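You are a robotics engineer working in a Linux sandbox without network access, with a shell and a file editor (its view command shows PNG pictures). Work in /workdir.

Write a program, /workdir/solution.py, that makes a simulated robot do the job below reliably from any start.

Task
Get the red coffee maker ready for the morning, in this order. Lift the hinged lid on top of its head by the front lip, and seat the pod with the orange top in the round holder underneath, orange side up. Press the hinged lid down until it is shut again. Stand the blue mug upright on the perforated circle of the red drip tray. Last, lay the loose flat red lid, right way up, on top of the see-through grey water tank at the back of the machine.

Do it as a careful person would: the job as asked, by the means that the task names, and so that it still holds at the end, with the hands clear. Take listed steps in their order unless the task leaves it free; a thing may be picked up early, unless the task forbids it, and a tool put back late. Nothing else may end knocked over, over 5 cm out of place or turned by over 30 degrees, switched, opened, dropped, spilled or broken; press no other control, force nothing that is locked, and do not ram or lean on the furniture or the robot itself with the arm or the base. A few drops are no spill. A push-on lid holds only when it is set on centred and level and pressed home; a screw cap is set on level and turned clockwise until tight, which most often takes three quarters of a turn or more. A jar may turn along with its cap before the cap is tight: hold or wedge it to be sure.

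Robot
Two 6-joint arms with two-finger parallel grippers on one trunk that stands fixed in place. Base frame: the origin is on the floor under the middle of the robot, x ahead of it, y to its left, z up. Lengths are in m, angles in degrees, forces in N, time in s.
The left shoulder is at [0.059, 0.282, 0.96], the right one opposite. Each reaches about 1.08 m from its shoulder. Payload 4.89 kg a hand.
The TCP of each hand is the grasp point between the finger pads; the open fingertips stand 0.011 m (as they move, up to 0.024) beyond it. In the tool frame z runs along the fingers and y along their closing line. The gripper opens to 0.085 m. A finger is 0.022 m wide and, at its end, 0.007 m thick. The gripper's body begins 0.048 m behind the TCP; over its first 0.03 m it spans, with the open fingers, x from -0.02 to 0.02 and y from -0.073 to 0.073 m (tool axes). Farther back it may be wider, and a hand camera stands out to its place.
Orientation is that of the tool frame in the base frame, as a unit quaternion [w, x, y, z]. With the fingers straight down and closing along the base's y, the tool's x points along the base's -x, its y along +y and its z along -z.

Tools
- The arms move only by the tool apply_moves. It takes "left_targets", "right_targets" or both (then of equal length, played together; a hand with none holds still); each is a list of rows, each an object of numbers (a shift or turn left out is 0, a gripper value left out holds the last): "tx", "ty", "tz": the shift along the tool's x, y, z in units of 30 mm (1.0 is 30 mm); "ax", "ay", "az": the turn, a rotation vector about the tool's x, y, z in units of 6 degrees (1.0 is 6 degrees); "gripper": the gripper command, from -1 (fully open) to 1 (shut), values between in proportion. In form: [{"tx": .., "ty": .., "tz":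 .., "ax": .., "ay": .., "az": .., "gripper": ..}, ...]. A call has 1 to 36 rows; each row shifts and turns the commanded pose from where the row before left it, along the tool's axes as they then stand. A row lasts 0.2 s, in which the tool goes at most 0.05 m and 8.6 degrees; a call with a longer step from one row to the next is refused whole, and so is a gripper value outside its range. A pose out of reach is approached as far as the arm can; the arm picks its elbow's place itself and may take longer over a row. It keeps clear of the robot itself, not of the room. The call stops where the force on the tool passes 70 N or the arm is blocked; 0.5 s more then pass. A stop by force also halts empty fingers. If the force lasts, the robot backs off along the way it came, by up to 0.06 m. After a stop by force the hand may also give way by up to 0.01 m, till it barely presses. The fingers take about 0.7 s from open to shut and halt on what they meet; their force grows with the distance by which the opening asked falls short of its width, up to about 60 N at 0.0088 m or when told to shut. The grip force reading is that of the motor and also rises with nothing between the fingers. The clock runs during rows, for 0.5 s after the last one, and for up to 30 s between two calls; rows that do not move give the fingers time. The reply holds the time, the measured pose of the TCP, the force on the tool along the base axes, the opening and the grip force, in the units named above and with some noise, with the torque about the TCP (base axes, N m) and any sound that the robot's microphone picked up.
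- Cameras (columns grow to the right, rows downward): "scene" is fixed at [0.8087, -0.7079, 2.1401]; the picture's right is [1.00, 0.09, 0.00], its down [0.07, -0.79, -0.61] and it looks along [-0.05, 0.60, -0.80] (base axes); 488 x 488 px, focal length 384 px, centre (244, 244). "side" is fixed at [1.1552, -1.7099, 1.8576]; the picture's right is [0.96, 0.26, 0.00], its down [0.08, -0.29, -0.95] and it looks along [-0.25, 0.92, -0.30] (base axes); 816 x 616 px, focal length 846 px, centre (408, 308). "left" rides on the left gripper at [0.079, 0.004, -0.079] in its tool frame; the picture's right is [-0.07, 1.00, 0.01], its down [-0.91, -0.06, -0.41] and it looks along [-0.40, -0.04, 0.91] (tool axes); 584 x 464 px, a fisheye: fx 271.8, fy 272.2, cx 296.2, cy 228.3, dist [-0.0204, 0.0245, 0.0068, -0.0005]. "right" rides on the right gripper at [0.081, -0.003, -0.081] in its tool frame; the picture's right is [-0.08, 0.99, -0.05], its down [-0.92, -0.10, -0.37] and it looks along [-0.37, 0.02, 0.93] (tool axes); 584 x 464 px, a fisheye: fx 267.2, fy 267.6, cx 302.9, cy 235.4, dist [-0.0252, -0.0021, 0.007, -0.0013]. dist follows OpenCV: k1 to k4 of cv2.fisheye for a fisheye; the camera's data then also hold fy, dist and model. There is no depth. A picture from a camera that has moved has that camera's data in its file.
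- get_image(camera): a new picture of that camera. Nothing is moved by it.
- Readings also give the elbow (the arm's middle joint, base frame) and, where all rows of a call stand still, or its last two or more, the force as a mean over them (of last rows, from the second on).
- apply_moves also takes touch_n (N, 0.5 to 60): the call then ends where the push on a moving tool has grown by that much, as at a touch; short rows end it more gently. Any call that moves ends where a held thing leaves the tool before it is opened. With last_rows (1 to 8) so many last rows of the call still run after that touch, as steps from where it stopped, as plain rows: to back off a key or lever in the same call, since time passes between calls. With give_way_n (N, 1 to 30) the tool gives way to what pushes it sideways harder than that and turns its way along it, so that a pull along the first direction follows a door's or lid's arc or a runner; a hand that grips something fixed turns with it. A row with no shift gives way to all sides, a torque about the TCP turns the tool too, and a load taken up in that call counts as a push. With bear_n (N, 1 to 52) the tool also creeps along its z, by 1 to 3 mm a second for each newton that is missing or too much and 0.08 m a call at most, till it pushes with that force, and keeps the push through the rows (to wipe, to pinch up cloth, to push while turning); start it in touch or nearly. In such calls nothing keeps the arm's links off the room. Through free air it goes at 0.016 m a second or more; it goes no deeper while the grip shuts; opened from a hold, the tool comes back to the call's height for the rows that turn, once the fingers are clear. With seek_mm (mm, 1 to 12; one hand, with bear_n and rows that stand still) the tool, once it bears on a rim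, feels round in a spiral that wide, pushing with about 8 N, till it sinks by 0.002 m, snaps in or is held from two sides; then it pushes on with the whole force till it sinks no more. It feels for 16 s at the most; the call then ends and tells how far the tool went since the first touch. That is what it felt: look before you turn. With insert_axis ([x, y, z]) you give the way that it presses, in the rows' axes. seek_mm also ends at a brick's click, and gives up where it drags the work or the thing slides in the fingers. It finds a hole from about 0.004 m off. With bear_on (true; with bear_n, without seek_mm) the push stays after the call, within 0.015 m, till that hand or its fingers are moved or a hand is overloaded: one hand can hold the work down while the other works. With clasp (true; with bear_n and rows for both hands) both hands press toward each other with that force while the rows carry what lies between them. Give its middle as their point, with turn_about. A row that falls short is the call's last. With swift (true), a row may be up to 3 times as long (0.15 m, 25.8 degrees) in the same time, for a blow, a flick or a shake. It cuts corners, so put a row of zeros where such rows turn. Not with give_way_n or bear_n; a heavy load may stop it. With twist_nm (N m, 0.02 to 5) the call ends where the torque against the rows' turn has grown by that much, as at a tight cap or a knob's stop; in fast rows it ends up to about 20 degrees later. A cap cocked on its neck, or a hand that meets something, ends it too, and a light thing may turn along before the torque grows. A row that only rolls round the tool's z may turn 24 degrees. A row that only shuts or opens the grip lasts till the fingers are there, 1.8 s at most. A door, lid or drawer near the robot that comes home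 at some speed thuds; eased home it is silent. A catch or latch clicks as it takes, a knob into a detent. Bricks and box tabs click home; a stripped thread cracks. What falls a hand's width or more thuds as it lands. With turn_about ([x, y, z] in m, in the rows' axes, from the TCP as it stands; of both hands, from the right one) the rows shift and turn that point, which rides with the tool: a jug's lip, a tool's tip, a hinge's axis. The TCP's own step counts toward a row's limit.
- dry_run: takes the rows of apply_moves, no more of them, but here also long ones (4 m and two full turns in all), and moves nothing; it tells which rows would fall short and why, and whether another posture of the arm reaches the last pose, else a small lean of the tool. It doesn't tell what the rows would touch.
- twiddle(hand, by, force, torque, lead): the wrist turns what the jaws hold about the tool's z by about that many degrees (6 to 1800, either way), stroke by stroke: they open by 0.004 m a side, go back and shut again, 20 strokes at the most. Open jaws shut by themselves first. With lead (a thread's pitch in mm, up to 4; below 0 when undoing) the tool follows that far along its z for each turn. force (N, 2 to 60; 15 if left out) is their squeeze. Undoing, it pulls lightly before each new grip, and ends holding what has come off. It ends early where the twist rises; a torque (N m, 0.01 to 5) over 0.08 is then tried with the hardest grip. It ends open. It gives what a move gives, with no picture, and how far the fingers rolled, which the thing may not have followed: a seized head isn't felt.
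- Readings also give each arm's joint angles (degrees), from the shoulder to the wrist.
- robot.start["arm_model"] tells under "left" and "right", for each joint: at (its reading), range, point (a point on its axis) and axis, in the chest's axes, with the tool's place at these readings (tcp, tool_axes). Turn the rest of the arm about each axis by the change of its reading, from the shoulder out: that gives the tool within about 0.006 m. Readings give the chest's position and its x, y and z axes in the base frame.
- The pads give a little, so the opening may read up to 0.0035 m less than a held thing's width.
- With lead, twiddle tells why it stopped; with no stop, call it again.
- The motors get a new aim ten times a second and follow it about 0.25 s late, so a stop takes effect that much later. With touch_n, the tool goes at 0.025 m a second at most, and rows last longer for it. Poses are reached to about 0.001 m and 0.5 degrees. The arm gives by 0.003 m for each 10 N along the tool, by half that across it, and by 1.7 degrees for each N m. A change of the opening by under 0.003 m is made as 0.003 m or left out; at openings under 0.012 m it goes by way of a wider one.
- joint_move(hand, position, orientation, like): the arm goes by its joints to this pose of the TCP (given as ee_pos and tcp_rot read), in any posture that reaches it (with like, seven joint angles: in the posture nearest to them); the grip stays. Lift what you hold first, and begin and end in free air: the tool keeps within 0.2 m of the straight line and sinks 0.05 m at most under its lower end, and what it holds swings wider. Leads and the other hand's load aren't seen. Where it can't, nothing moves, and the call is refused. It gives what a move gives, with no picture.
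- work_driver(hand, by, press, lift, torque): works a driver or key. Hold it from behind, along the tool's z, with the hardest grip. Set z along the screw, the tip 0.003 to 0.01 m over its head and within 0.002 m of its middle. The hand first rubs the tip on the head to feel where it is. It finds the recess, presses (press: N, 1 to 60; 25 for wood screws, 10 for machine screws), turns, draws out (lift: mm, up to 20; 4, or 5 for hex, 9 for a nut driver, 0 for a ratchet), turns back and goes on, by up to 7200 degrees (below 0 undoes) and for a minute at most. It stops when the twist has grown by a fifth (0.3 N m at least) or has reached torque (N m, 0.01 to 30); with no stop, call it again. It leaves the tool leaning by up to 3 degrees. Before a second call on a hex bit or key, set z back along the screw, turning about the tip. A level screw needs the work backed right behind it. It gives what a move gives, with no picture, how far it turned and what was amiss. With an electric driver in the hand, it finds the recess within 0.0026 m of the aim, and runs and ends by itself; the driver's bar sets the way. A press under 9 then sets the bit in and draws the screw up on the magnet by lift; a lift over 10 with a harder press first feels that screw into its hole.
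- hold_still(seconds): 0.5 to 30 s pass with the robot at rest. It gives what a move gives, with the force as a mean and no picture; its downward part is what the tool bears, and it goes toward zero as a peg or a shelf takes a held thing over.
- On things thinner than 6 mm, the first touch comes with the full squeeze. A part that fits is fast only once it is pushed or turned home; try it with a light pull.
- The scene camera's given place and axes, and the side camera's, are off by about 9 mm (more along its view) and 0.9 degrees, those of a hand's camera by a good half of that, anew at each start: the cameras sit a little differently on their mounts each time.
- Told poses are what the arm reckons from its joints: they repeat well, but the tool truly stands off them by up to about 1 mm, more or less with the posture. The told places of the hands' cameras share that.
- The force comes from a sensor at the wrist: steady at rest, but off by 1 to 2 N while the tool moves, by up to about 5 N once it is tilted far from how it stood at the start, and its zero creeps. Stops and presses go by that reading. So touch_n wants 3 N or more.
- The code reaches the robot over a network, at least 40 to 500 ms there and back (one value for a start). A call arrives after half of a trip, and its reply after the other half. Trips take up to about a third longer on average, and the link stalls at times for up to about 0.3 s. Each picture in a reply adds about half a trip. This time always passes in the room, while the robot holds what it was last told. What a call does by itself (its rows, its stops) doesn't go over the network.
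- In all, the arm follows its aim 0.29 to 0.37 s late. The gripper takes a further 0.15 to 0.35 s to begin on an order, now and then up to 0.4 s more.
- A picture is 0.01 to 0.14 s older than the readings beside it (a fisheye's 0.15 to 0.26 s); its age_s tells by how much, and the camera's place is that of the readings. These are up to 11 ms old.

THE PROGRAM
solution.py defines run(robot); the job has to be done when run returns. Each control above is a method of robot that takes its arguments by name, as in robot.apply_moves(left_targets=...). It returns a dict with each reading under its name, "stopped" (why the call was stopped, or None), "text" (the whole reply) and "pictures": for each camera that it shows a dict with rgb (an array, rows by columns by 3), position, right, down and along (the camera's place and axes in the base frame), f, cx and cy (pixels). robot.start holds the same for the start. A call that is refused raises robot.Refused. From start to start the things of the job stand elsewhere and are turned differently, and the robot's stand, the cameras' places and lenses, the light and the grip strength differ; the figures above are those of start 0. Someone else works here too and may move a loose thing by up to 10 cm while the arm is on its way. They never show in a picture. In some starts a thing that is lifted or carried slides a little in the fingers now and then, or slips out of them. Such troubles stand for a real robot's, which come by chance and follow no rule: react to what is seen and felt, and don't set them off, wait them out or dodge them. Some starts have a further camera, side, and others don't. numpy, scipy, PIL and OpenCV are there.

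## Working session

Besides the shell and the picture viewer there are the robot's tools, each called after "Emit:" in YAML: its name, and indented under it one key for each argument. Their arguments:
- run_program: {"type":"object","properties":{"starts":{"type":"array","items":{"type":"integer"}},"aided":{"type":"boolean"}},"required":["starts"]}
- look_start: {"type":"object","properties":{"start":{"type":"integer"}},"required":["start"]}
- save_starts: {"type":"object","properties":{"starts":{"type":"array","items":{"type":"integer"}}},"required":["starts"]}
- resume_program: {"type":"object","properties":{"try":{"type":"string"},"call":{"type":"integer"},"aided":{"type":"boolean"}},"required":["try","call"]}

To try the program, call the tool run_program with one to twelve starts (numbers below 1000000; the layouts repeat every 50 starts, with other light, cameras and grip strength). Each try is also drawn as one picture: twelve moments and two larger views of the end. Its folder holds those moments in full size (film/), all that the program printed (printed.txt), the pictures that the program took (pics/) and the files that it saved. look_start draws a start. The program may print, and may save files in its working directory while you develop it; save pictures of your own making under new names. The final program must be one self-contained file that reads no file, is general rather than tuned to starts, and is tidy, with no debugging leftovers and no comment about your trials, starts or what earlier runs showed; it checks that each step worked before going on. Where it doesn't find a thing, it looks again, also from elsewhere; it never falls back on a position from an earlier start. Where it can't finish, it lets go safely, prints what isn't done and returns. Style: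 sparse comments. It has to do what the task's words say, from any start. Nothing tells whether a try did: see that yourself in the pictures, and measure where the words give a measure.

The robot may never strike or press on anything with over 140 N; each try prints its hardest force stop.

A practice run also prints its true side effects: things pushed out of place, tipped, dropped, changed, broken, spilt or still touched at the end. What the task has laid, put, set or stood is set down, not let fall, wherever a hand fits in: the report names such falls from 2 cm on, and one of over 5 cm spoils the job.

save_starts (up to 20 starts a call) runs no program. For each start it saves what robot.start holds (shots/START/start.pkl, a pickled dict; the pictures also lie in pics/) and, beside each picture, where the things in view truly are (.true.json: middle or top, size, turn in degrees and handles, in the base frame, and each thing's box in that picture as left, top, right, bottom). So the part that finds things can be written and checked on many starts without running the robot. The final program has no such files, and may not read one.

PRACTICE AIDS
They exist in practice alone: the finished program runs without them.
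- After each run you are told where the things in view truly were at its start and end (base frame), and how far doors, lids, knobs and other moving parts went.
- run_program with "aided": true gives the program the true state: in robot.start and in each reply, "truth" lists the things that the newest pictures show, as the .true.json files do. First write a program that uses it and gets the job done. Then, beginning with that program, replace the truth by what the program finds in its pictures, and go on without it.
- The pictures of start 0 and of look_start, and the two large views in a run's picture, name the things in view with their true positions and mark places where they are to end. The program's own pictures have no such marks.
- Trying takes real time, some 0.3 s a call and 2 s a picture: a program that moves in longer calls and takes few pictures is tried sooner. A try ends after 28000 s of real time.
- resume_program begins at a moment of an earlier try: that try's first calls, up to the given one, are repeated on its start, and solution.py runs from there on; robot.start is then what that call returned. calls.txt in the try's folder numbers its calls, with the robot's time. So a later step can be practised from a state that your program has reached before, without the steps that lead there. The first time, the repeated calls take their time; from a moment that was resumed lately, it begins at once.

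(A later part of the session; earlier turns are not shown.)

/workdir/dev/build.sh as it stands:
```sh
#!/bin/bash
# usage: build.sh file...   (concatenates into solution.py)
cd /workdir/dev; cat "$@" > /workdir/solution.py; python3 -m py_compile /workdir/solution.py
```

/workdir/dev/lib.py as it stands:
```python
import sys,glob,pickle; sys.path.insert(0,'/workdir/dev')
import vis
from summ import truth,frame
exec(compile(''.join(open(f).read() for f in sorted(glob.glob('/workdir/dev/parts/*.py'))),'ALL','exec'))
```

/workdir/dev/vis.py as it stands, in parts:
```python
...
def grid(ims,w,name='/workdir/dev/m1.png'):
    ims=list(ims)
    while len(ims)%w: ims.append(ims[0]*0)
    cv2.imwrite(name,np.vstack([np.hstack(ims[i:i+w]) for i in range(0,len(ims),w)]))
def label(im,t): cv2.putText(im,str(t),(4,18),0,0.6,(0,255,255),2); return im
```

View /workdir/dev/m2.png

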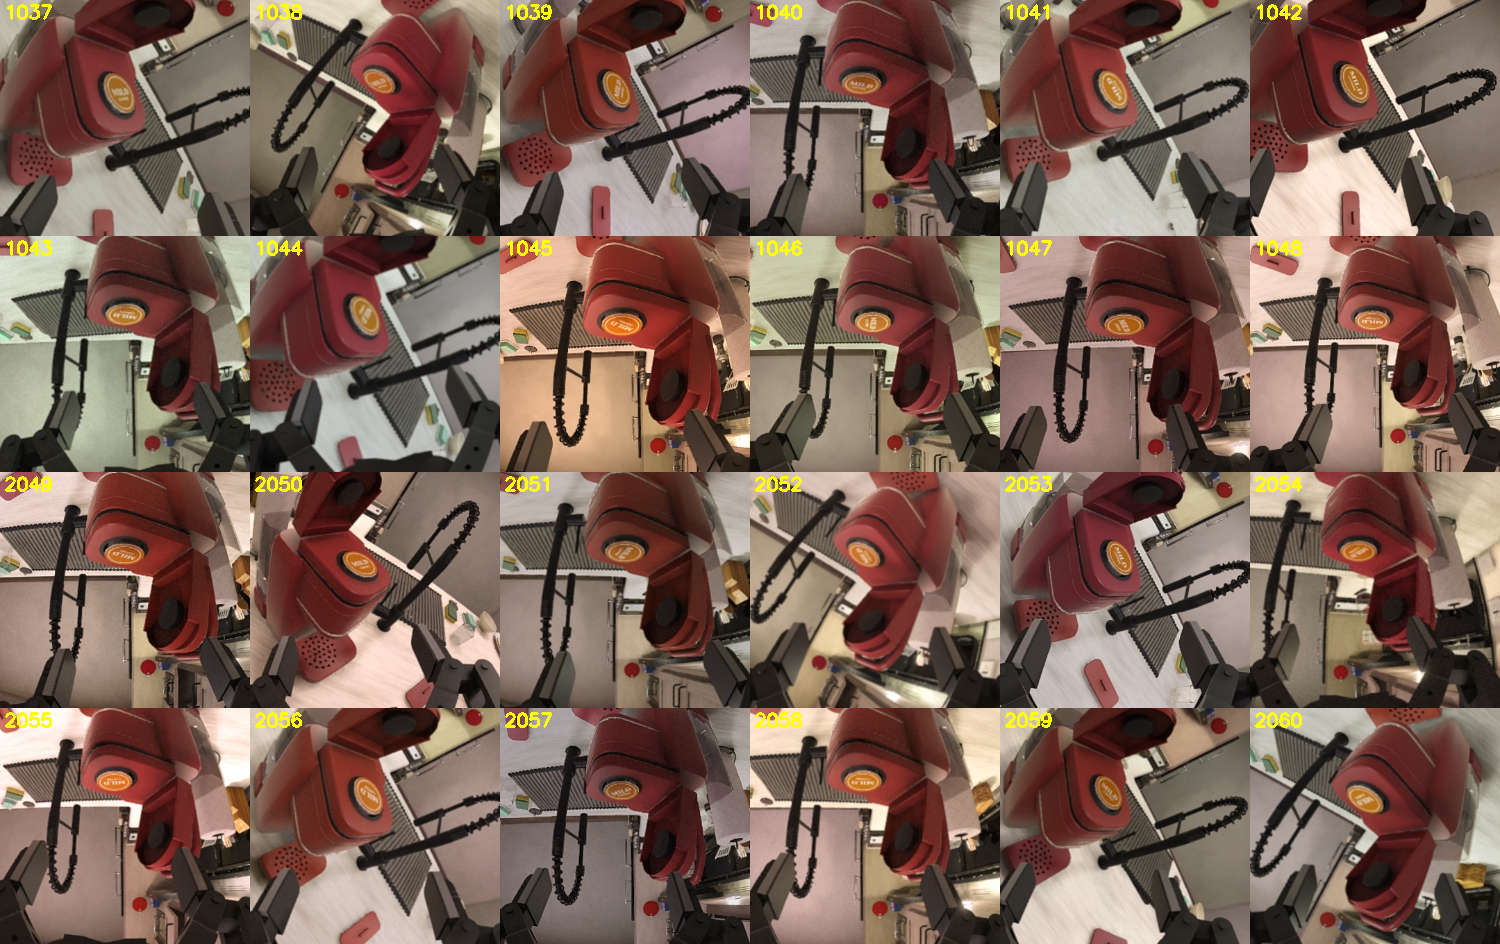

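View /workdir/dev/m1.png

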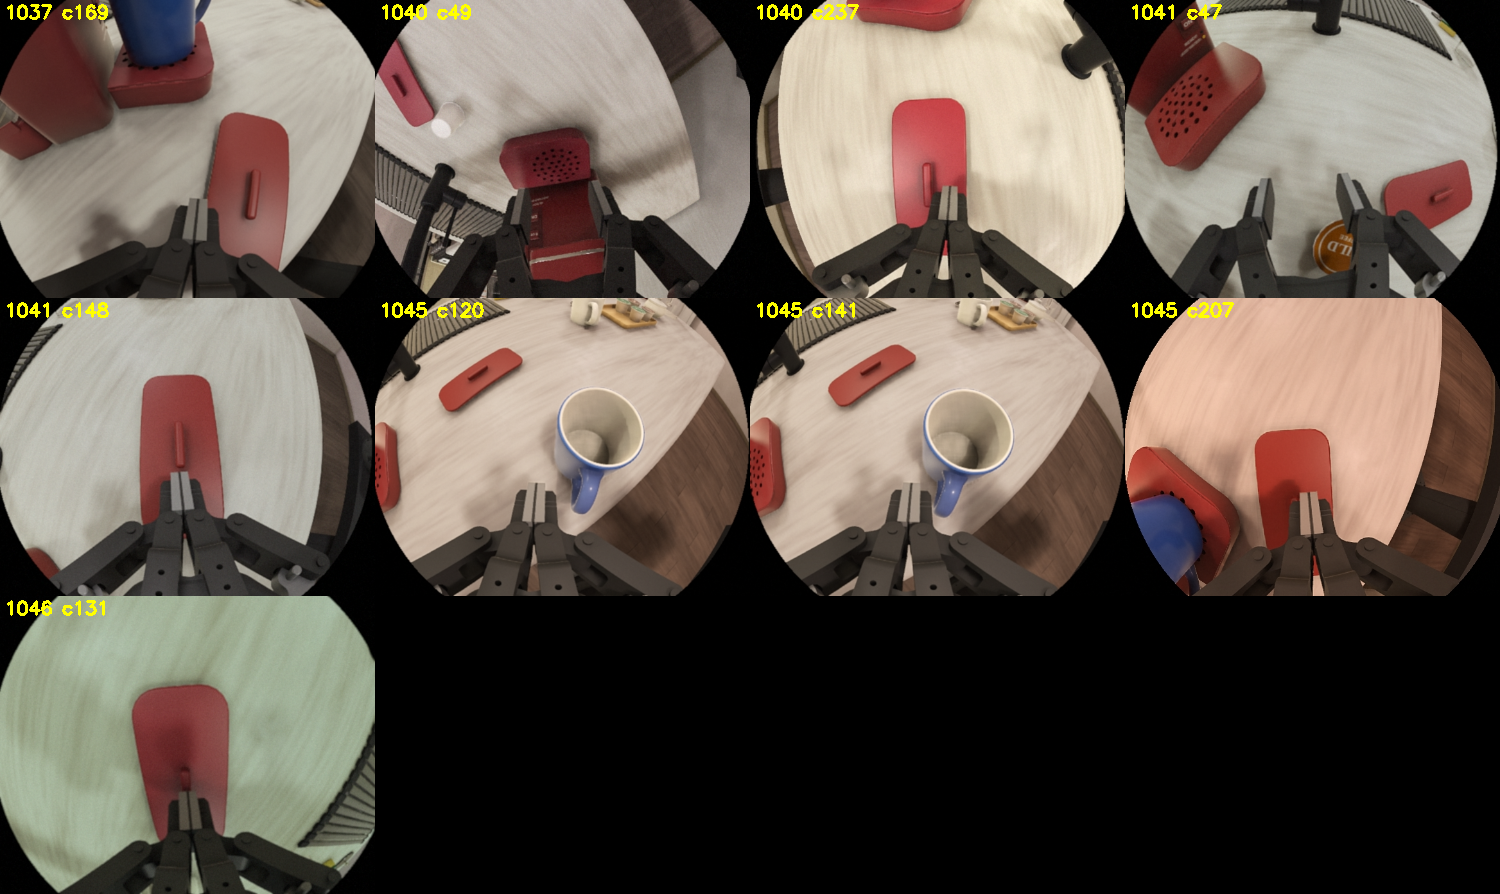

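```bash
cd /workdir/dev; sed -n '/^class TankLid/,$p' parts/40_things.py; sed -n '/^class Thing/,/^class Pod/p' parts/40_things.py; cat > audit2.py <<'E'
import sys,glob,cv2,os
from lib import *
ims=[]
for d in sorted(glob.glob('/workdir/runs/04[56]_*')):
    files=[f for f in sorted(glob.glob(d+'/pics/*.png')) if '/000_' not in f]
    ims.append(vis.label(cv2.resize(cv2.imread(files[-2])[190:370,205:385],(250,250),interpolation=cv2.INTER_CUBIC),d[-4:]))
vis.grid(ims,6)
E
python3 audit2.py
```

```text
class TankLid(Thing):
    name, colour = "tank lid", "red"
    play = (0.0012, 0.0008, 0.004, 2.0, 8.0, 2.0)
    yaws = symmetry = (0, 180)
    stopover_yaws = range(0, 180, 15)
    rise, safe_slide = 0.02, 0.003
    sights, tolerance = ((-30, 12), (-10, 35)), (0.009, 0.003, 2.0)
    SKIRT, PLATE = 0.0065, 0.0105

    def __init__(self, scale):
        super().__init__(scale)
        self.height = 0.022 * scale
        self.seen_at, self.extent = 0.009 * scale, (0.166 * scale, 0.073 * scale)
        self.body = slab(-0.0828, 0.0828, -0.0363, 0.0363, ((self.SKIRT, 0), (self.PLATE, 0.0005)), 0.019, 0.019) * scale

    def parts(self, size):
        return [self.body]

    def balls(self):
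        return np.array([(x, y, 0.008, 0.012) for x in np.linspace(-0.072, 0.072, 6) for y in (-0.026, 0.026)]) * self.k

    def add_to(self, space):
        space.add(self.T, (-0.083, -0.037, 0), (0.083, 0.037, 0.02), 0.019, self.k)

    def grasps(self):
        """On the tab, the fingers' lowest corner on the middle of the plate."""
        out = []
        for azimuth, width, cost in ((0, 0.008, 0), (180, 0.008, 0), (90, 0.04, 1.5), (270, 0.04, 1.5)):
            for tilt in (0, 12, 24, 33, 37, 40, 43, 50, 57, 64):
                s, c = np.sin(np.radians(tilt)), np.cos(np.radians(tilt))
                tip = UP * (self.PLATE * self.k + 0.011 * s) + level(azimuth) * 0.011 * c * min(1.0, tilt / 40)
                out += [grasp_at(tool_axes(azimuth, tilt, roll), tip, 0.0, width * self.k, cost + tilt * (0.03 if roll else 0.1))
                        for roll in (0, 180) if roll or tilt < 30]
        return out

class Thing:
    """A loose thing. Its frame has the origin in the middle of its foot and z up when it stands."""

    size = size_spread = np.zeros(0)
    least_share, sway = 0.55, 0.0
    drop, squeeze, safe_slide, steps_by_feel = 0.0, FULL_GAP, 0.0045, 2
    offsets = ((0, -0.003), (0, 0.003), (-0.003, 0), (0.003, 0), (0, -0.0055), (0, 0.0055), (0, 0.0001))

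    def __init__(self, scale):
        self.k = scale
        self.T = self.missed_at = None
        self.held = self.first_hold = None  # poses in the tool frame

    def has_slid(self):
        return np.linalg.norm((self.held @ inverse(self.first_hold))[:3, 3]) > self.safe_slide

    def fallen(self):
        return lean_of(self.T) > 60

    def sits_at(self, goal):
        x, y, z = apply(inverse(goal) @ self.T, UP * self.seen_at) - UP * self.seen_at
        return (np.array([np.hypot(x, y), abs(z), lean_of(self.T)]) < self.tolerance).all()

    def facing(self, view):
        """How squarely the view meets its coloured face, from 0 (edge-on) to 1."""
        return unit(view.told[:3, 3] - apply(self.T, UP * self.seen_at)) @ self.T[:3, 2]

    def outlines(self):
        """(colour, function from the size to convex parts)."""
        return [(self.colour, self.parts)]

    def terms(self, views, state, cover=()):
        """Terms for a Fit whose numbers give the pose and size through state."""
        def shape_for(parts):
            def shape(values):
                T, size = state(values)
                return placed(T, parts(size))
            return shape

        shapes = [(colour, shape_for(parts)) for colour, parts in self.outlines()]
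        return [(view, colour, shape, hidden) for view in views for hidden in [view.hidden(cover)]
                for colour, shape in shapes]


def grasp_at(R, contact, behind_tip, width, cost):
    """A grasp that has the contact point that far behind the fingertips."""
    return Grasp(pose(contact + R[:, 2] * (behind_tip - tip_reach(width)), R), width, cost)


class Pod(Thing):
```

View /workdir/dev/m1.png

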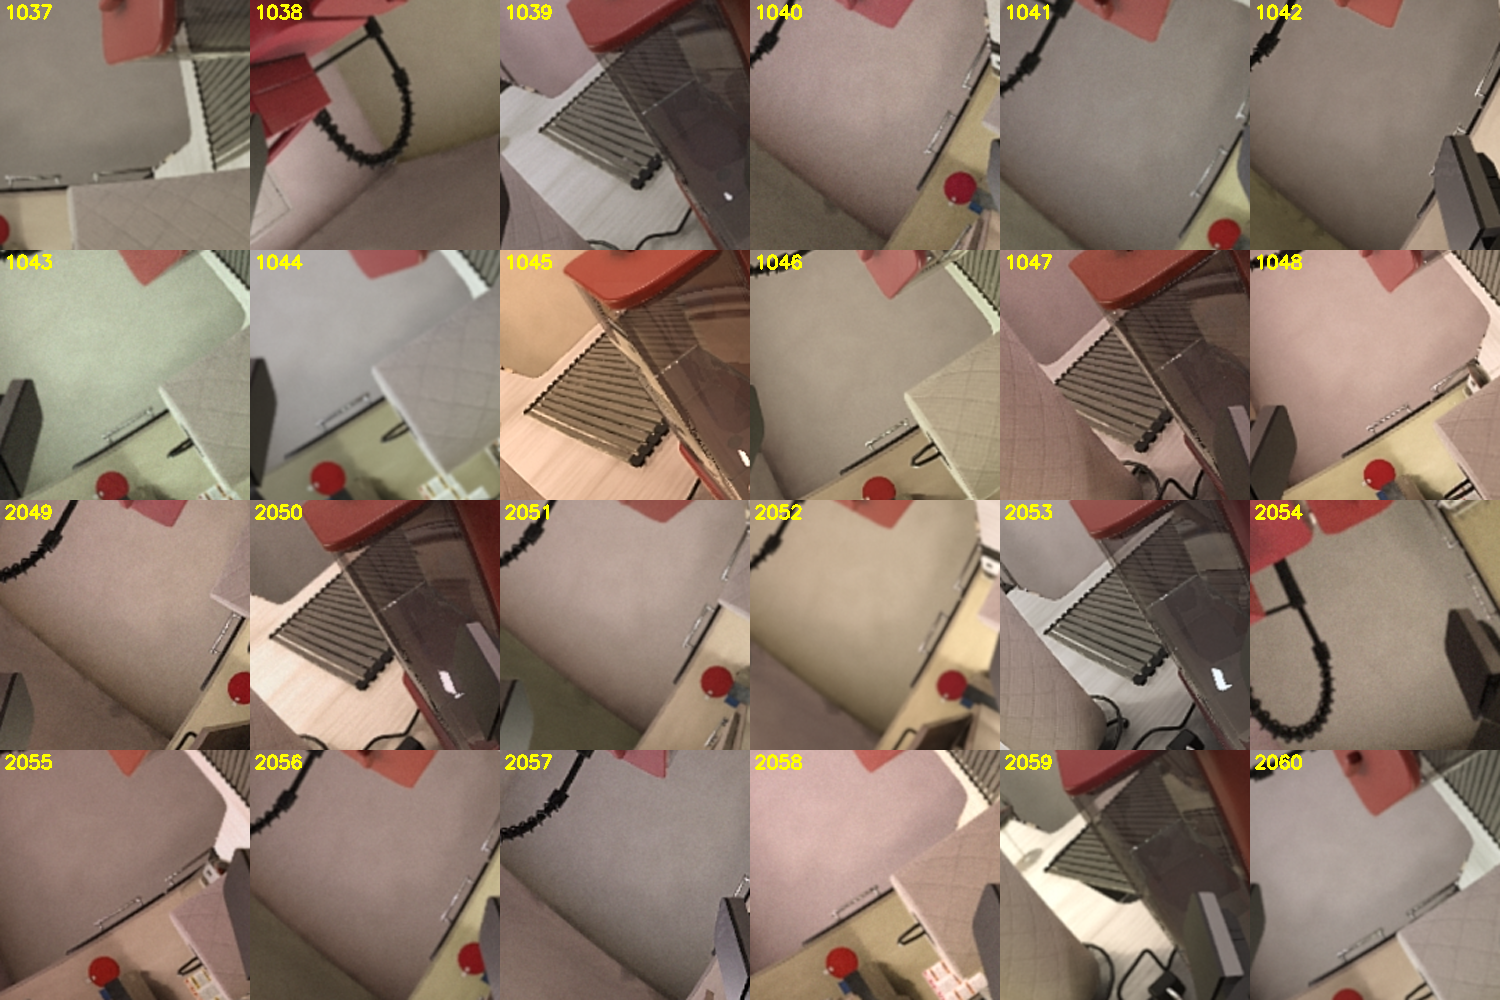

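```bash
cd /workdir/dev; sed -i 's/\[190:370,205:385\]/[100:250,215:365]/' audit2.py; python3 audit2.py
```

```text
(no output)
```

View /workdir/dev/m1.png

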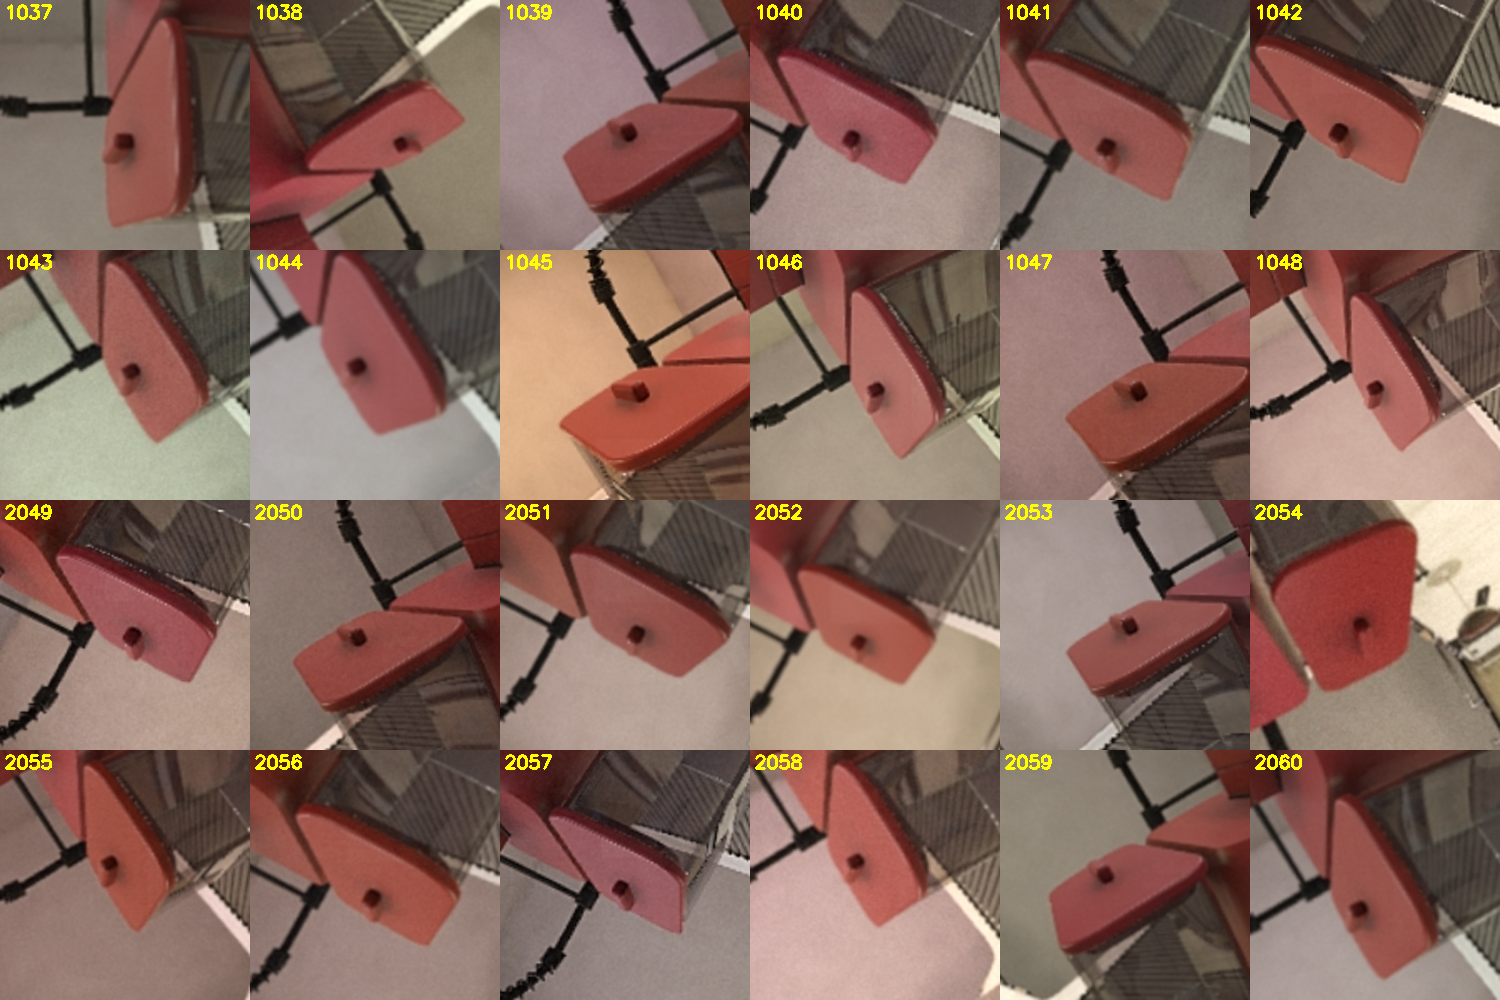

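```bash
cd /workdir/dev; cp /workdir/solution.py /workdir/dev/final_046.py; ./build.sh parts/*.py x_dbg.py; echo built
```

```text
built
```

Emit:
run_program:
  starts: [1043,2050,2060]
  aided: true

```text
start 1043: the program ran to its end; ended at 368 s after 189 calls; force stops 0; side effects: none; picture: runs/047_start1043/film.png
truly, at the start (base frame, m): coffee maker lid middle [0.835, 0.234, 1.381], turned to -0.0 degrees (shut 0.0, open 80.0); mild coffee pod middle [0.74, -0.05, 1.077], turned -161.0 degrees; mug middle [0.652, -0.196, 1.108], turned -126.0 degrees; drip tray top [0.808, 0.184, 1.093], turned -30.0 degrees; water tank lid middle [0.887, -0.129, 1.066], turned -103.0 degrees; coffee maker water tank middle [0.917, 0.379, 1.222], turned 158.0 degrees; coffee maker drip tray middle [0.826, 0.171, 1.074], turned -30.0 degrees; pod coffee maker middle [0.881, 0.29, 1.205], turned -22.0 degrees; eight ounce brew button middle [0.918, 0.229, 1.22], slid to -0.0 (shut 0.0, open 0.002); six ounce brew button middle [0.918, 0.229, 1.186], slid to -0.0 (shut 0.0, open 0.002); coffee maker power button middle [0.918, 0.229, 1.148], slid to -0.0 (shut 0.0, open 0.002)
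truly, at the end (base frame, m): coffee maker lid middle [0.835, 0.235, 1.381], turned to 0.3 degrees (shut 0.0, open 80.0); mild coffee pod middle [0.83, 0.218, 1.339], turned -102.0 degrees; pod holder top [0.829, 0.218, 1.317], turned -22.0 degrees; mug middle [0.803, 0.168, 1.149], turned -117.0 degrees; drip tray top [0.808, 0.184, 1.093], turned -30.0 degrees; water tank lid middle [0.917, 0.377, 1.336], turned -21.0 degrees; coffee maker water tank middle [0.917, 0.379, 1.222], turned 158.0 degrees
truly, parts that move: coffee maker lid turns from 0 (shut) to 80 (open) degrees: -0 at the start, -0 to 76.1 on the way, 0.3 at the end; eight ounce brew button slides from 0 (shut) to 2 (open) mm: -0 at the start, -0 to -0 on the way, -0 at the end; six ounce brew button slides from 0 (shut) to 2 (open) mm: -0 at the start, -0 to -0 on the way, -0 at the end; coffee maker power button slides from 0 (shut) to 2 (open) mm: -0 at the start, -0 to -0 on the way, -0 at the end; tap lever turns from 0 (shut) to 55 (open) degrees: 0 at the start, 0 to 0 on the way, 0 at the end; tap spout turns from 0 (shut) to -60 (open) degrees: 0 at the start, 0 to 0 on the way, 0 at the end; drying rack link turns from 0 (shut) to 85 (open) degrees: -0 at the start, -0 to -0 on the way, -0 at the end; drying rack link turns from 0 (shut) to 85 (open) degrees: -0 at the start, -0 to -0 on the way, -0 at the end
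The coffee maker is ready.

start 2050: the program ran to its end; ended at 473 s after 256 calls; force stops 0; side effects: none; picture: runs/047_start2050/film.png
truly, at the start (base frame, m): coffee maker lid middle [0.873, 0.19, 1.343], turned to -0.0 degrees (shut 0.0, open 80.0); mild coffee pod middle [0.841, -0.068, 1.046], turned -44.0 degrees; pod holder top [0.865, 0.175, 1.28], turned -28.0 degrees; mug middle [0.644, -0.504, 1.076], turned -8.0 degrees; drip tray top [0.848, 0.155, 1.062], turned -33.0 degrees; water tank lid middle [0.878, -0.203, 1.034], turned -44.0 degrees; coffee maker water tank middle [0.966, 0.319, 1.187], turned 153.0 degrees; pod coffee maker middle [0.923, 0.239, 1.171], turned -28.0 degrees; coffee maker drip tray middle [0.864, 0.142, 1.043], turned -33.0 degrees
truly, at the end (base frame, m): coffee maker lid middle [0.873, 0.19, 1.344], turned to 0.3 degrees (shut 0.0, open 80.0); mild coffee pod middle [0.863, 0.173, 1.303], turned -26.0 degrees; pod holder top [0.865, 0.175, 1.28], turned -28.0 degrees; mug middle [0.834, 0.169, 1.116], turned 138.0 degrees; drip tray top [0.848, 0.155, 1.062], turned -33.0 degrees; water tank lid middle [0.969, 0.318, 1.3], turned -28.0 degrees; coffee maker water tank middle [0.966, 0.319, 1.187], turned 153.0 degrees
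truly, parts that move: coffee maker lid turns from 0 (shut) to 80 (open) degrees: -0 at the start, -0 to 76.6 on the way, 0.3 at the end; eight ounce brew button slides from 0 (shut) to 2 (open) mm: -0 at the start, -0 to -0 on the way, -0 at the end; six ounce brew button slides from 0 (shut) to 2 (open) mm: -0 at the start, -0 to -0 on the way, -0 at the end; coffee maker power button slides from 0 (shut) to 2 (open) mm: -0 at the start, -0 to -0 on the way, -0 at the end; tap lever turns from 0 (shut) to 55 (open) degrees: 0 at the start, 0 to 0 on the way, 0 at the end; tap spout turns from 0 (shut) to -60 (open) degrees: 0 at the start, 0 to 0 on the way, 0 at the end; drying rack link turns from 0 (shut) to 85 (open) degrees: -0 at the start, -0 to -0 on the way, -0 at the end; drying rack link turns from 0 (shut) to 85 (open) degrees: -0 at the start, -0 to -0 on the way, -0 at the end
The coffee maker is ready.

start 2060: the program ran to its end; ended at 403 s after 206 calls; force stops 0; side effects: none; picture: runs/047_start2060/film.png
truly, at the start (base frame, m): coffee maker lid middle [0.808, 0.163, 1.295], turned to -0.0 degrees (shut 0.0, open 80.0); mild coffee pod middle [0.745, -0.093, 0.992], turned -27.0 degrees; pod holder top [0.8, 0.148, 1.231], turned -28.0 degrees; mug middle [0.56, -0.291, 1.019], turned -7.0 degrees; drip tray top [0.782, 0.115, 1.003], turned -43.0 degrees; water tank lid middle [0.826, -0.244, 0.98], turned -29.0 degrees; coffee maker water tank middle [0.905, 0.298, 1.136], turned 152.0 degrees; pod coffee maker middle [0.86, 0.213, 1.12], turned -28.0 degrees; eight ounce brew button middle [0.89, 0.149, 1.134], slid to -0.0 (shut 0.0, open 0.002); coffee maker drip tray middle [0.796, 0.099, 0.986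], turned -43.0 degrees
truly, at the end (base frame, m): coffee maker lid middle [0.808, 0.164, 1.296], turned to 0.3 degrees (shut 0.0, open 80.0); mild coffee pod middle [0.798, 0.149, 1.254], turned -42.0 degrees; pod holder top [0.799, 0.148, 1.231], turned -29.0 degrees; mug middle [0.785, 0.098, 1.054], turned -83.0 degrees; drip tray top [0.782, 0.115, 1.003], turned -43.0 degrees; water tank lid middle [0.906, 0.297, 1.25], turned -28.0 degrees; coffee maker water tank middle [0.906, 0.298, 1.136], turned 151.0 degrees
truly, parts that move: coffee maker lid turns from 0 (shut) to 80 (open) degrees: -0 at the start, -0 to 76.4 on the way, 0.3 at the end; eight ounce brew button slides from 0 (shut) to 2 (open) mm: -0 at the start, -0 to -0 on the way, -0 at the end; tap lever turns from 0 (shut) to 55 (open) degrees: 0 at the start, 0 to 0 on the way, 0 at the end; coffee maker power button slides from 0 (shut) to 2 (open) mm: -0 at the start, -0 to -0 on the way, -0 at the end; tap spout turns from 0 (shut) to -60 (open) degrees: 0 at the start, 0 to 0 on the way, 0 at the end; six ounce brew button slides from 0 (shut) to 2 (open) mm: -0 at the start, -0 to -0 on the way, -0 at the end; drying rack link turns from 0 (shut) to 85 (open) degrees: -0 at the start, -0 to -0 on the way, -0 at the end; drying rack link turns from 0 (shut) to 85 (open) degrees: -0 at the start, -0 to -0 on the way, -0 at the end
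The coffee maker is ready.
```

```bash
cd /workdir; cp dev/final_046.py solution.py; for d in runs/047_*; do echo == $d; grep survey $d/log.txt; tail -26 $d/log.txt | cut -c1-210; done
```

```text
== runs/047_start1043
[14 p7 33s] survey fit 0.55/642 angle 0.0 /-0.0 err [-0.1 -0.1 -0.8] yaw 0.2 z0 0.1 circle [ 0.1  0.5 -0.2]
[137 p55 282s] hover fit 0.96/115 [0.0005 0.3551]
[138 p55 284s] gripped 0.0086 33.7 [ 3.1 -2.9 4.4]
[139 p56 284s] hold fit 1.00/133 [-1. -0.4 1.6 -0. 0.2 0.2] 0.0086  tank lid err [-0.8  0.2  2.7] yaw 0.2 lean 0.2/0
[141 p57 286s] hold fit 1.00/132 [ 0.1 0.1 0.8 -0.2 -0.5 -0.1] 0.0086  tank lid err [-1.1  0.1  2.8] yaw 0.1 lean 0.4/0
[144 p58 292s] hold fit 1.00/133 [-0.1 -0.1 0.6 -0.3 -0.4 -0. ] 0.0086  tank lid err [-0.4  0.1  3. ] yaw 0.2 lean 0.1/0
[147 p58 298s] lowered TOUCH [ 2.6 -2.6 1. ] [-0.3 -0.6 3.2] tank lid err [-0.2 -0.2  2.4] yaw 0.1 lean 0.2/0
[152 p60 306s] located fit 0.98/118 tank lid err [-0.1 -0.4 -0.7] yaw -0.4 lean 0.0/0
[152 p60 306s] plan tank lid 2.0 left False 50.0 0.0081
[155 p61 314s] hover fit 1.00/125 [0.0014 0.5207]
[155 p61 314s] pick tank lid err [ 0.1  1.1 -0.7] yaw 0.1 lean 0.0/0
[156 p61 318s] down [-0.6 -0.9 1.9] [0.0007 0.1309]
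[157 p62 318s] hover fit 1.00/106 [0.0005 0.0466]
[158 p62 320s] gripped 0.0086 33.5 [-0.6 -1.3 2.8]
[159 p63 320s] hold fit 1.00/114 [ 0.2 0.5 0.8 0. 0. -0.2] 0.0086  tank lid err [-0.5  1.1  0.3] yaw -0.1 lean 0.1/0
[161 p64 322s] hold fit 1.00/114 [-0.2 0.1 1.4 0. -0.7 0.2] 0.0086  tank lid err [-0.6  1.1  1.4] yaw 0.0 lean 0.7/0
[163 p65 326s] hold fit 1.00/114 [-0.2 0.1 1.1 0.1 -0.7 0.1] 0.0086  tank lid err [-0.2  1.4  1.9] yaw 0.2 lean 0.6/0
[165 p66 328s] hold fit 1.00/114 [-0.2 -0.2 0.9 -0.4 -0.5 0.3] 0.0086  tank lid err [-0.1  0.8  1.6] yaw -0.2 lean 0.4/0
[167 p67 331s] hold fit 0.99/90 [ 0.3 -0.2 1. -0.2 -1. 0.1] 0.0086  tank lid err [-0.9  1.4  1.6] yaw -0.0 lean 0.6/0
[169 p68 333s] hold fit 1.00/114 [-0.2 -0.1 0.2 -0.2 -0.6 0.2] 0.0086  tank lid err [-0.9  0.8  0.7] yaw 0.6 lean 0.1/1
[171 p69 336s] hold fit 0.98/64 [ 0. -0.1 0.5 -0.2 -0.3 0.1] 0.0086  tank lid err [-1.5  0.6  1.5] yaw 0.0 lean 0.5/1
[173 p70 338s] hold fit 0.98/57 [ 0.1 -0.2 0.5 -0.3 -0.7 0.1] 0.0086  tank lid err [-1.   0.3  1.7] yaw 0.6 lean 0.3/1
[175 p71 341s] hold fit 0.91/60 [ 0.1 -0.2 1.1 -0.2 -0.5 -0.1] 0.0086  tank lid err [-0.5  1.1  2. ] yaw 0.3 lean 0.1/0
[178 p72 346s] hold fit 0.81/65 [-0.1 -0.3 1.5 -0.2 -0.9 -0.3] 0.0086  tank lid err [-1.1  0.2  2.5] yaw 0.2 lean 0.5/0
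[181 p72 352s] lowered TOUCH [-0.2 -0.1 1. ] [-0.9 -0.5 4.5] tank lid err [-0.8  1.1  2.1] yaw 0.2 lean 0.2/0
[188 p75 364s] inspect fit 0.90/206 [-0.2 -0.5 1.5] tank lid err [0.  1.2 0.1] yaw -0.6 lean 1.0/0
[189 p75 368s] FINAL lid 0.3 mug 4.5/0 tank 2.0/0 yaw -0.1
== runs/047_start2050
[14 p7 31s] survey fit 0.67/738 angle -0.4 /-0.0 err [ 0.6 -0.7  1.8] yaw 0.0 z0 1.9 circle [ 0.6 -0.9  1.1]
[203 p79 394s] hold fit 1.00/110 [-0.2 0.1 0.5 0. -0.2 0.1] 0.0084  tank lid err [-0.6  0.6  3. ] yaw -0.3 lean 0.2/0
[205 p80 397s] hold fit 1.00/110 [-0.4 0.1 0. 0. 0. -0.1] 0.0084  tank lid err [-0.4  0.6  3. ] yaw -0.3 lean 0.3/0
[207 p81 399s] hold fit 1.00/107 [-0.1 0.1 -3.3 0.2 -0.2 0.1] 0.0084 SLID 2.6 tank lid err [-1.   0.7  2.2] yaw -0.4 lean 0.3/0
[207 p81 399s] PUT DOWN
[209 p82 401s] hold fit 1.00/107 [-0. 0.1 -0.2 0.1 0. 0.2] 0.0084  tank lid err [-0.8  0.4  1.8] yaw -0.4 lean 0.4/0
[212 p82 407s] lowered TOUCH [ 2. -1.1 -0.3] [-0.8 -0.1 0.9] tank lid err [-0.8 -0.4  1.9] yaw -0.4 lean 0.2/0
[217 p84 413s] located fit 1.00/108 tank lid err [ 0.7 -0.9  0.9] yaw -0.4 lean 0.0/0
[217 p84 413s] plan tank lid 3.2 left False 57.0 0.008
[219 p85 415s] hover fit 0.91/108 [0.0002 0.1303]
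[219 p85 415s] pick tank lid err [ 0.8 -0.8  0.9] yaw -0.6 lean 0.0/0
[220 p85 419s] down [ 1.5 -1. 1.3] [0.0005 0.285 ]
[221 p86 419s] hover fit 1.00/95 [0.0006 0.0327]
[222 p86 421s] gripped 0.0084 56.4 [ 1.3 -0.5 2.9]
[223 p87 421s] hold fit 1.00/108 [ 0.6 0.4 0.1 0. -0.1 0.1] 0.0084  tank lid err [-0.1  0.4  1.6] yaw -0.3 lean 0.2/0
[225 p88 423s] hold fit 1.00/108 [-0.1 0.1 0.2 0.2 -0.1 0. ] 0.0084  tank lid err [-0.4  0.5  2.4] yaw -0.5 lean 0.3/0
[227 p89 425s] hold fit 1.00/108 [-0.1 0.1 0.7 -0.1 -0.3 -0.1] 0.0084  tank lid err [-0.8  0.3  3.1] yaw -0.5 lean 0.5/0
[229 p90 428s] hold fit 0.98/48 [0. 0.1 0.6 0.2 0.8 0. ] 0.0084  tank lid err [-0.7  0.   2.2] yaw 0.5 lean 1.3/0
[231 p91 430s] hold fit 1.00/53 [ 0. 0.2 0.6 0.6 -0.4 -0.1] 0.0084  tank lid err [-0.5  0.1  2.8] yaw -0.3 lean 1.3/1
[233 p92 432s] hold fit 0.93/56 [ 0. -0. 0.2 0.1 -0.1 -0.1] 0.0084  tank lid err [-1.  -0.1  2.6] yaw -0.4 lean 0.5/0
[236 p93 437s] hold fit 0.74/57 [-0.1 -0.1 0.4 0.4 0.1 -0.4] 0.0084  tank lid err [-0.9  0.2  2.1] yaw -0.7 lean 0.5/0
[239 p93 442s] lowered TOUCH [ 2.1 -0.8 -0.3] [-0.3 0.2 7. ] tank lid err [-0.9  0.4  2.6] yaw -0.2 lean 0.2/1
[242 p93 447s] lowered TOUCH [ 2.4 -1. 0.2] [1.2 2.1 7.4] tank lid err [-0.4  0.4  2. ] yaw -0.6 lean 0.3/0
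[245 p93 452s] lowered TOUCH [ 2.1 -0.7 0. ] [-1.8 -2.3 5.5] tank lid err [-0.3 -0.   3.1] yaw -0.3 lean 0.4/0
[248 p93 458s] lowered TOUCH [ 2.8 -0.6 -0.3] [ 2.6 -2. 1.2] tank lid err [-1.   0.2  2.8] yaw -0.2 lean 0.2/0
[255 p96 467s] inspect fit 0.90/181 [ 2.7 -4.6 0.5] tank lid err [ 0.1 -0.3  1.1] yaw 0.3 lean 0.5/0
[256 p96 472s] FINAL lid 0.3 mug 1.1/0 tank 3.2/0 yaw -0.1
== runs/047_start2060
[14 p7 33s] survey fit 0.54/711 angle 0.2 /-0.0 err [-0.6  0.2  1.4] yaw 0.2 z0 2.3 circle [0.3 0.7 0.3]
[158 p58 319s] gripped 0.0084 52.9 [ 0.2 -0.6 2.3]
[159 p59 319s] hold fit 0.98/161 [ 0. -0.5 -0. -0. 0. 0.3] 0.0084  tank lid err [-0.4 -0.2  1.8] yaw 0.1 lean 0.0/0
[161 p60 321s] hold fit 0.99/161 [-0.1 -0.1 0.5 -0.3 0.1 -0. ] 0.0084  tank lid err [-0.5 -0.1  1.5] yaw 0.1 lean 0.3/0
[162 p60 324s] STOP stopped in row 9 (right hand): the held thing left the tool; the commanded pose is now the measured one
[164 p61 326s] hold fit 0.64/100 [-0.6 -2. -4.9 -7.3 0.4 -4.9] 0.0 SLID 23.0 tank lid err [ 7.2 -9.8  3.1] yaw -0.1 lean 7.1/0
[166 p61 330s] TROUBLE the tank lid is not in the hand
[169 p63 334s] located fit 1.00/117 tank lid err [-0.1 -1.1  1.4] yaw -0.3 lean 0.0/0
[169 p63 334s] plan tank lid 1.5 left False 37.0 0.0081
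[172 p64 344s] hover fit 1.00/129 [0.0018 0.1086]
[172 p64 344s] pick tank lid err [0.5 0.6 1.4] yaw -0.4 lean 0.0/0
[173 p64 348s] down [-0.3 0. 2.4] [0.0002 0.1146]
[174 p65 348s] hover fit 1.00/118 [0.0004 0.2061]
[175 p65 350s] gripped 0.0084 52.7 [-0.7 0.2 3.5]
[176 p66 350s] hold fit 1.00/129 [-0.4 0.2 0.8 0. 0. 0.1] 0.0084  tank lid err [-0.6  1.5  2.8] yaw 0.5 lean 0.3/0
[178 p67 352s] hold fit 1.00/128 [-0.1 0.1 0.2 -0. -0.7 -0.1] 0.0084  tank lid err [-0.6  1.3  3.4] yaw 0.6 lean 0.7/0
[180 p68 356s] hold fit 1.00/129 [-0.2 0. 0.3 -0.1 -0.9 0.1] 0.0084  tank lid err [-0.6  1.4  3. ] yaw 0.2 lean 0.8/0
[182 p69 359s] hold fit 0.99/101 [-0.2 0. 0.5 -0.1 -1.3 -0.2] 0.0084  tank lid err [-0.8  1.3  3.1] yaw -0.4 lean 0.6/1
[184 p70 362s] hold fit 0.99/128 [-0.2 0.3 0.2 0.2 -0.9 -0.1] 0.0084  tank lid err [-1.2  1.1  2.5] yaw 0.3 lean 0.4/1
[186 p71 365s] hold fit 1.00/129 [-0.3 0.2 0.1 0.1 -0.9 -0. ] 0.0084  tank lid err [-1.3  0.2  2.3] yaw -0.1 lean 0.2/1
[188 p72 368s] hold fit 0.99/73 [ 0. 0.1 -0.2 0.3 -0.7 -0.1] 0.0084  tank lid err [-1.1  0.3  3. ] yaw -0.2 lean 0.1/1
[190 p73 370s] hold fit 1.00/77 [ 0.1 0.1 -0.3 0.4 -0.4 -0.1] 0.0084  tank lid err [-1.8  0.4  2.8] yaw -0.2 lean 0.4/1
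[192 p74 373s] hold fit 0.88/67 [ 0. -0.3 -0.3 -0.3 -0.1 0.2] 0.0084  tank lid err [-0.9  0.6  2.8] yaw 0.6 lean 0.7/0
[195 p75 379s] hold fit 0.91/79 [-0.4 -0.1 -1. -0.3 -0.6 -0.3] 0.0084  tank lid err [-0.5  0.1  1.6] yaw 0.4 lean 0.6/0
[198 p75 385s] lowered TOUCH [ 0.1 -0.2 1. ] [-0.5 -0.2 1.6] tank lid err [-1.   0.6  1.4] yaw -0.3 lean 0.1/0
[205 p78 398s] inspect fit 0.93/214 [-0.3 -0.3 1. ] tank lid err [-0.8  0.5  1.8] yaw -0.3 lean 0.3/0
[206 p78 403s] FINAL lid 0.3 mug 2.9/0 tank 1.0/0 yaw -0.2
```

```bash
cd /workdir; cat > solution.py <<'E'
import numpy as np
from scipy.spatial.transform import Rotation
def run(robot):
    r=robot.start
    def R(r):
        w,x,y,z=r['left_tcp_rot']; return Rotation.from_quat([x,y,z,w]).as_matrix()
    def go(r,d):
        t=R(r).T@np.array(d)/0.03
        r=robot.apply_moves(left_targets=[dict(tx=t[0],ty=t[1],tz=t[2])]+[dict(tx=0.0)]*5)
        p=robot.get_image(camera='scene')
        T=p.get('truth') or []
        if isinstance(T,dict): T=T['things']
        T={x['name']:x for x in T}
        l,k=T.get('water tank lid'),T.get('coffee maker water tank')
        print(np.round(r['left_ee_pos'],4),r['left_ft_force'],r['left_moment'],l and (l['centre'],l['tilt'],l['yaw']),k and k['centre'])
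        return r
    r=go(r,(0,0,0)); r=go(r,(0,0,0.004))
    for i in range(13):
        r=go(r,(0,0,-0.001))
        if r['left_ft_force'][2]>15: break
E
```

```text
(no output)
```

Emit:
resume_program:
  try: "047_start2050"
  call: 239
  aided: true

```text
start 2050: the program ran to its end; ended at 471 s after 30 calls; force stops 0; side effects: tank lid is still touched; picture: runs/048_start2050/film.png
truly, at the start (base frame, m): coffee maker lid middle [0.873, 0.19, 1.343], turned to -0.0 degrees (shut 0.0, open 80.0); mild coffee pod middle [0.841, -0.068, 1.046], turned -44.0 degrees; pod holder top [0.865, 0.175, 1.28], turned -28.0 degrees; mug middle [0.644, -0.504, 1.076], turned -8.0 degrees; drip tray top [0.848, 0.155, 1.062], turned -33.0 degrees; water tank lid middle [0.878, -0.203, 1.034], turned -44.0 degrees; coffee maker water tank middle [0.966, 0.319, 1.187], turned 153.0 degrees; pod coffee maker middle [0.923, 0.239, 1.171], turned -28.0 degrees; coffee maker drip tray middle [0.864, 0.142, 1.043], turned -33.0 degrees
truly, at the end (base frame, m): coffee maker lid middle [0.873, 0.19, 1.344], turned to 0.3 degrees (shut 0.0, open 80.0); mild coffee pod middle [0.863, 0.173, 1.303], turned -26.0 degrees; pod holder top [0.865, 0.175, 1.28], turned -28.0 degrees; mug middle [0.834, 0.169, 1.116], turned 138.0 degrees; drip tray top [0.848, 0.155, 1.062], turned -33.0 degrees; water tank lid middle [0.966, 0.322, 1.299], turned -27.0 degrees; coffee maker water tank middle [0.966, 0.319, 1.187], turned 153.0 degrees; pod coffee maker middle [0.923, 0.239, 1.171], turned -28.0 degrees; eight ounce brew button middle [0.953, 0.176, 1.186], slid to -0.0 (shut 0.0, open 0.002); six ounce brew button middle [0.953, 0.176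, 1.152], slid to -0.0 (shut 0.0, open 0.002); coffee maker power button middle [0.953, 0.176, 1.115], slid to -0.0 (shut 0.0, open 0.002); paper towel roll middle [1.13, 0.508, 1.188], turned -37.0 degrees; coffee maker cord middle [1.042, 0.396, 1.038]; coffee maker drip tray middle [0.864, 0.142, 1.043], turned -33.0 degrees; paper towel stand middle [1.127, 0.51, 1.193], turned -37.0 degrees; tap lever middle [1.068, 0.044, 1.083], turned to 0.0 degrees (shut 0.0, open 55.0)
truly, parts that move: coffee maker lid turns from 0 (shut) to 80 (open) degrees: -0 at the start, -0 to 76.6 on the way, 0.3 at the end; eight ounce brew button slides from 0 (shut) to 2 (open) mm: -0 at the start, -0 to -0 on the way, -0 at the end; six ounce brew button slides from 0 (shut) to 2 (open) mm: -0 at the start, -0 to -0 on the way, -0 at the end; coffee maker power button slides from 0 (shut) to 2 (open) mm: -0 at the start, -0 to -0 on the way, -0 at the end; tap lever turns from 0 (shut) to 55 (open) degrees: 0 at the start, 0 to 0 on the way, 0 at the end; tap spout turns from 0 (shut) to -60 (open) degrees: 0 at the start, 0 to 0 on the way, 0 at the end; drying rack link turns from 0 (shut) to 85 (open) degrees: -0 at the start, -0 to -0 on the way, -0 at the end
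[0.9539 0.3283 1.3296] [2.3, -0.9, -0.4] [0.12, 0.13, -0.13] ([0.966, 0.322, 1.305], 1, -27.0) [0.966, 0.319, 1.187]
[0.9539 0.3282 1.3334] [2.2, -0.9, -0.9] [0.06, 0.08, -0.11] ([0.966, 0.322, 1.309], 1, -27.0) [0.966, 0.319, 1.187]
[0.9538 0.3284 1.3324] [2.4, -0.7, -1.0] [0.04, 0.07, -0.17] ([0.966, 0.322, 1.308], 1, -27.0) [0.966, 0.319, 1.187]
[0.954  0.3283 1.3314] [2.3, -0.8, -0.7] [0.07, 0.09, -0.14] ([0.966, 0.322, 1.307], 1, -27.0) [0.966, 0.319, 1.187]
[0.954  0.3283 1.3314] [2.1, -0.8, -0.7] [0.07, 0.07, -0.13] ([0.966, 0.322, 1.307], 1, -27.0) [0.966, 0.319, 1.187]
[0.9539 0.3285 1.3298] [2.0, -1.0, -0.7] [0.09, 0.06, -0.1] ([0.967, 0.322, 1.306], 1, -27.0) [0.966, 0.319, 1.187]
[0.9541 0.3282 1.3289] [1.8, -1.4, -0.6] [0.11, 0.06, -0.06] ([0.966, 0.322, 1.305], 1, -27.0) [0.966, 0.319, 1.187]
[0.9538 0.3283 1.3278] [2.2, -1.1, -0.6] [0.07, 0.11, -0.1] ([0.966, 0.322, 1.304], 1, -27.0) [0.966, 0.319, 1.187]
[0.9539 0.3284 1.3267] [1.8, -0.9, -0.6] [0.08, 0.08, -0.11] ([0.966, 0.322, 1.303], 1, -27.0) [0.966, 0.319, 1.187]
[0.9539 0.3284 1.3256] [1.8, -1.3, -0.7] [0.09, 0.09, -0.08] ([0.966, 0.322, 1.302], 1, -27.0) [0.966, 0.319, 1.187]
[0.9539 0.3284 1.3256] [1.9, -1.2, -0.4] [0.13, 0.1, -0.08] ([0.966, 0.322, 1.302], 1, -27.0) [0.966, 0.319, 1.187]
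[0.9537 0.328  1.3247] [2.2, -0.8, -0.2] [0.07, 0.04, -0.11] ([0.966, 0.322, 1.3], 1, -27.0) [0.966, 0.319, 1.187]
[0.9536 0.3281 1.3242] [1.8, -0.7, 1.5] [-0.05, -0.05, -0.14] ([0.966, 0.322, 1.3], 0, -27.0) [0.966, 0.319, 1.187]
[0.9536 0.3284 1.3233] [2.4, -0.1, 4.1] [-0.09, 0.01, -0.1] ([0.966, 0.322, 1.299], 0, -27.0) [0.966, 0.319, 1.187]
[0.9536 0.3284 1.3233] [2.6, -0.8, 3.9] [0.03, 0.1, -0.14] ([0.966, 0.322, 1.299], 0, -27.0) [0.966, 0.319, 1.187]
```

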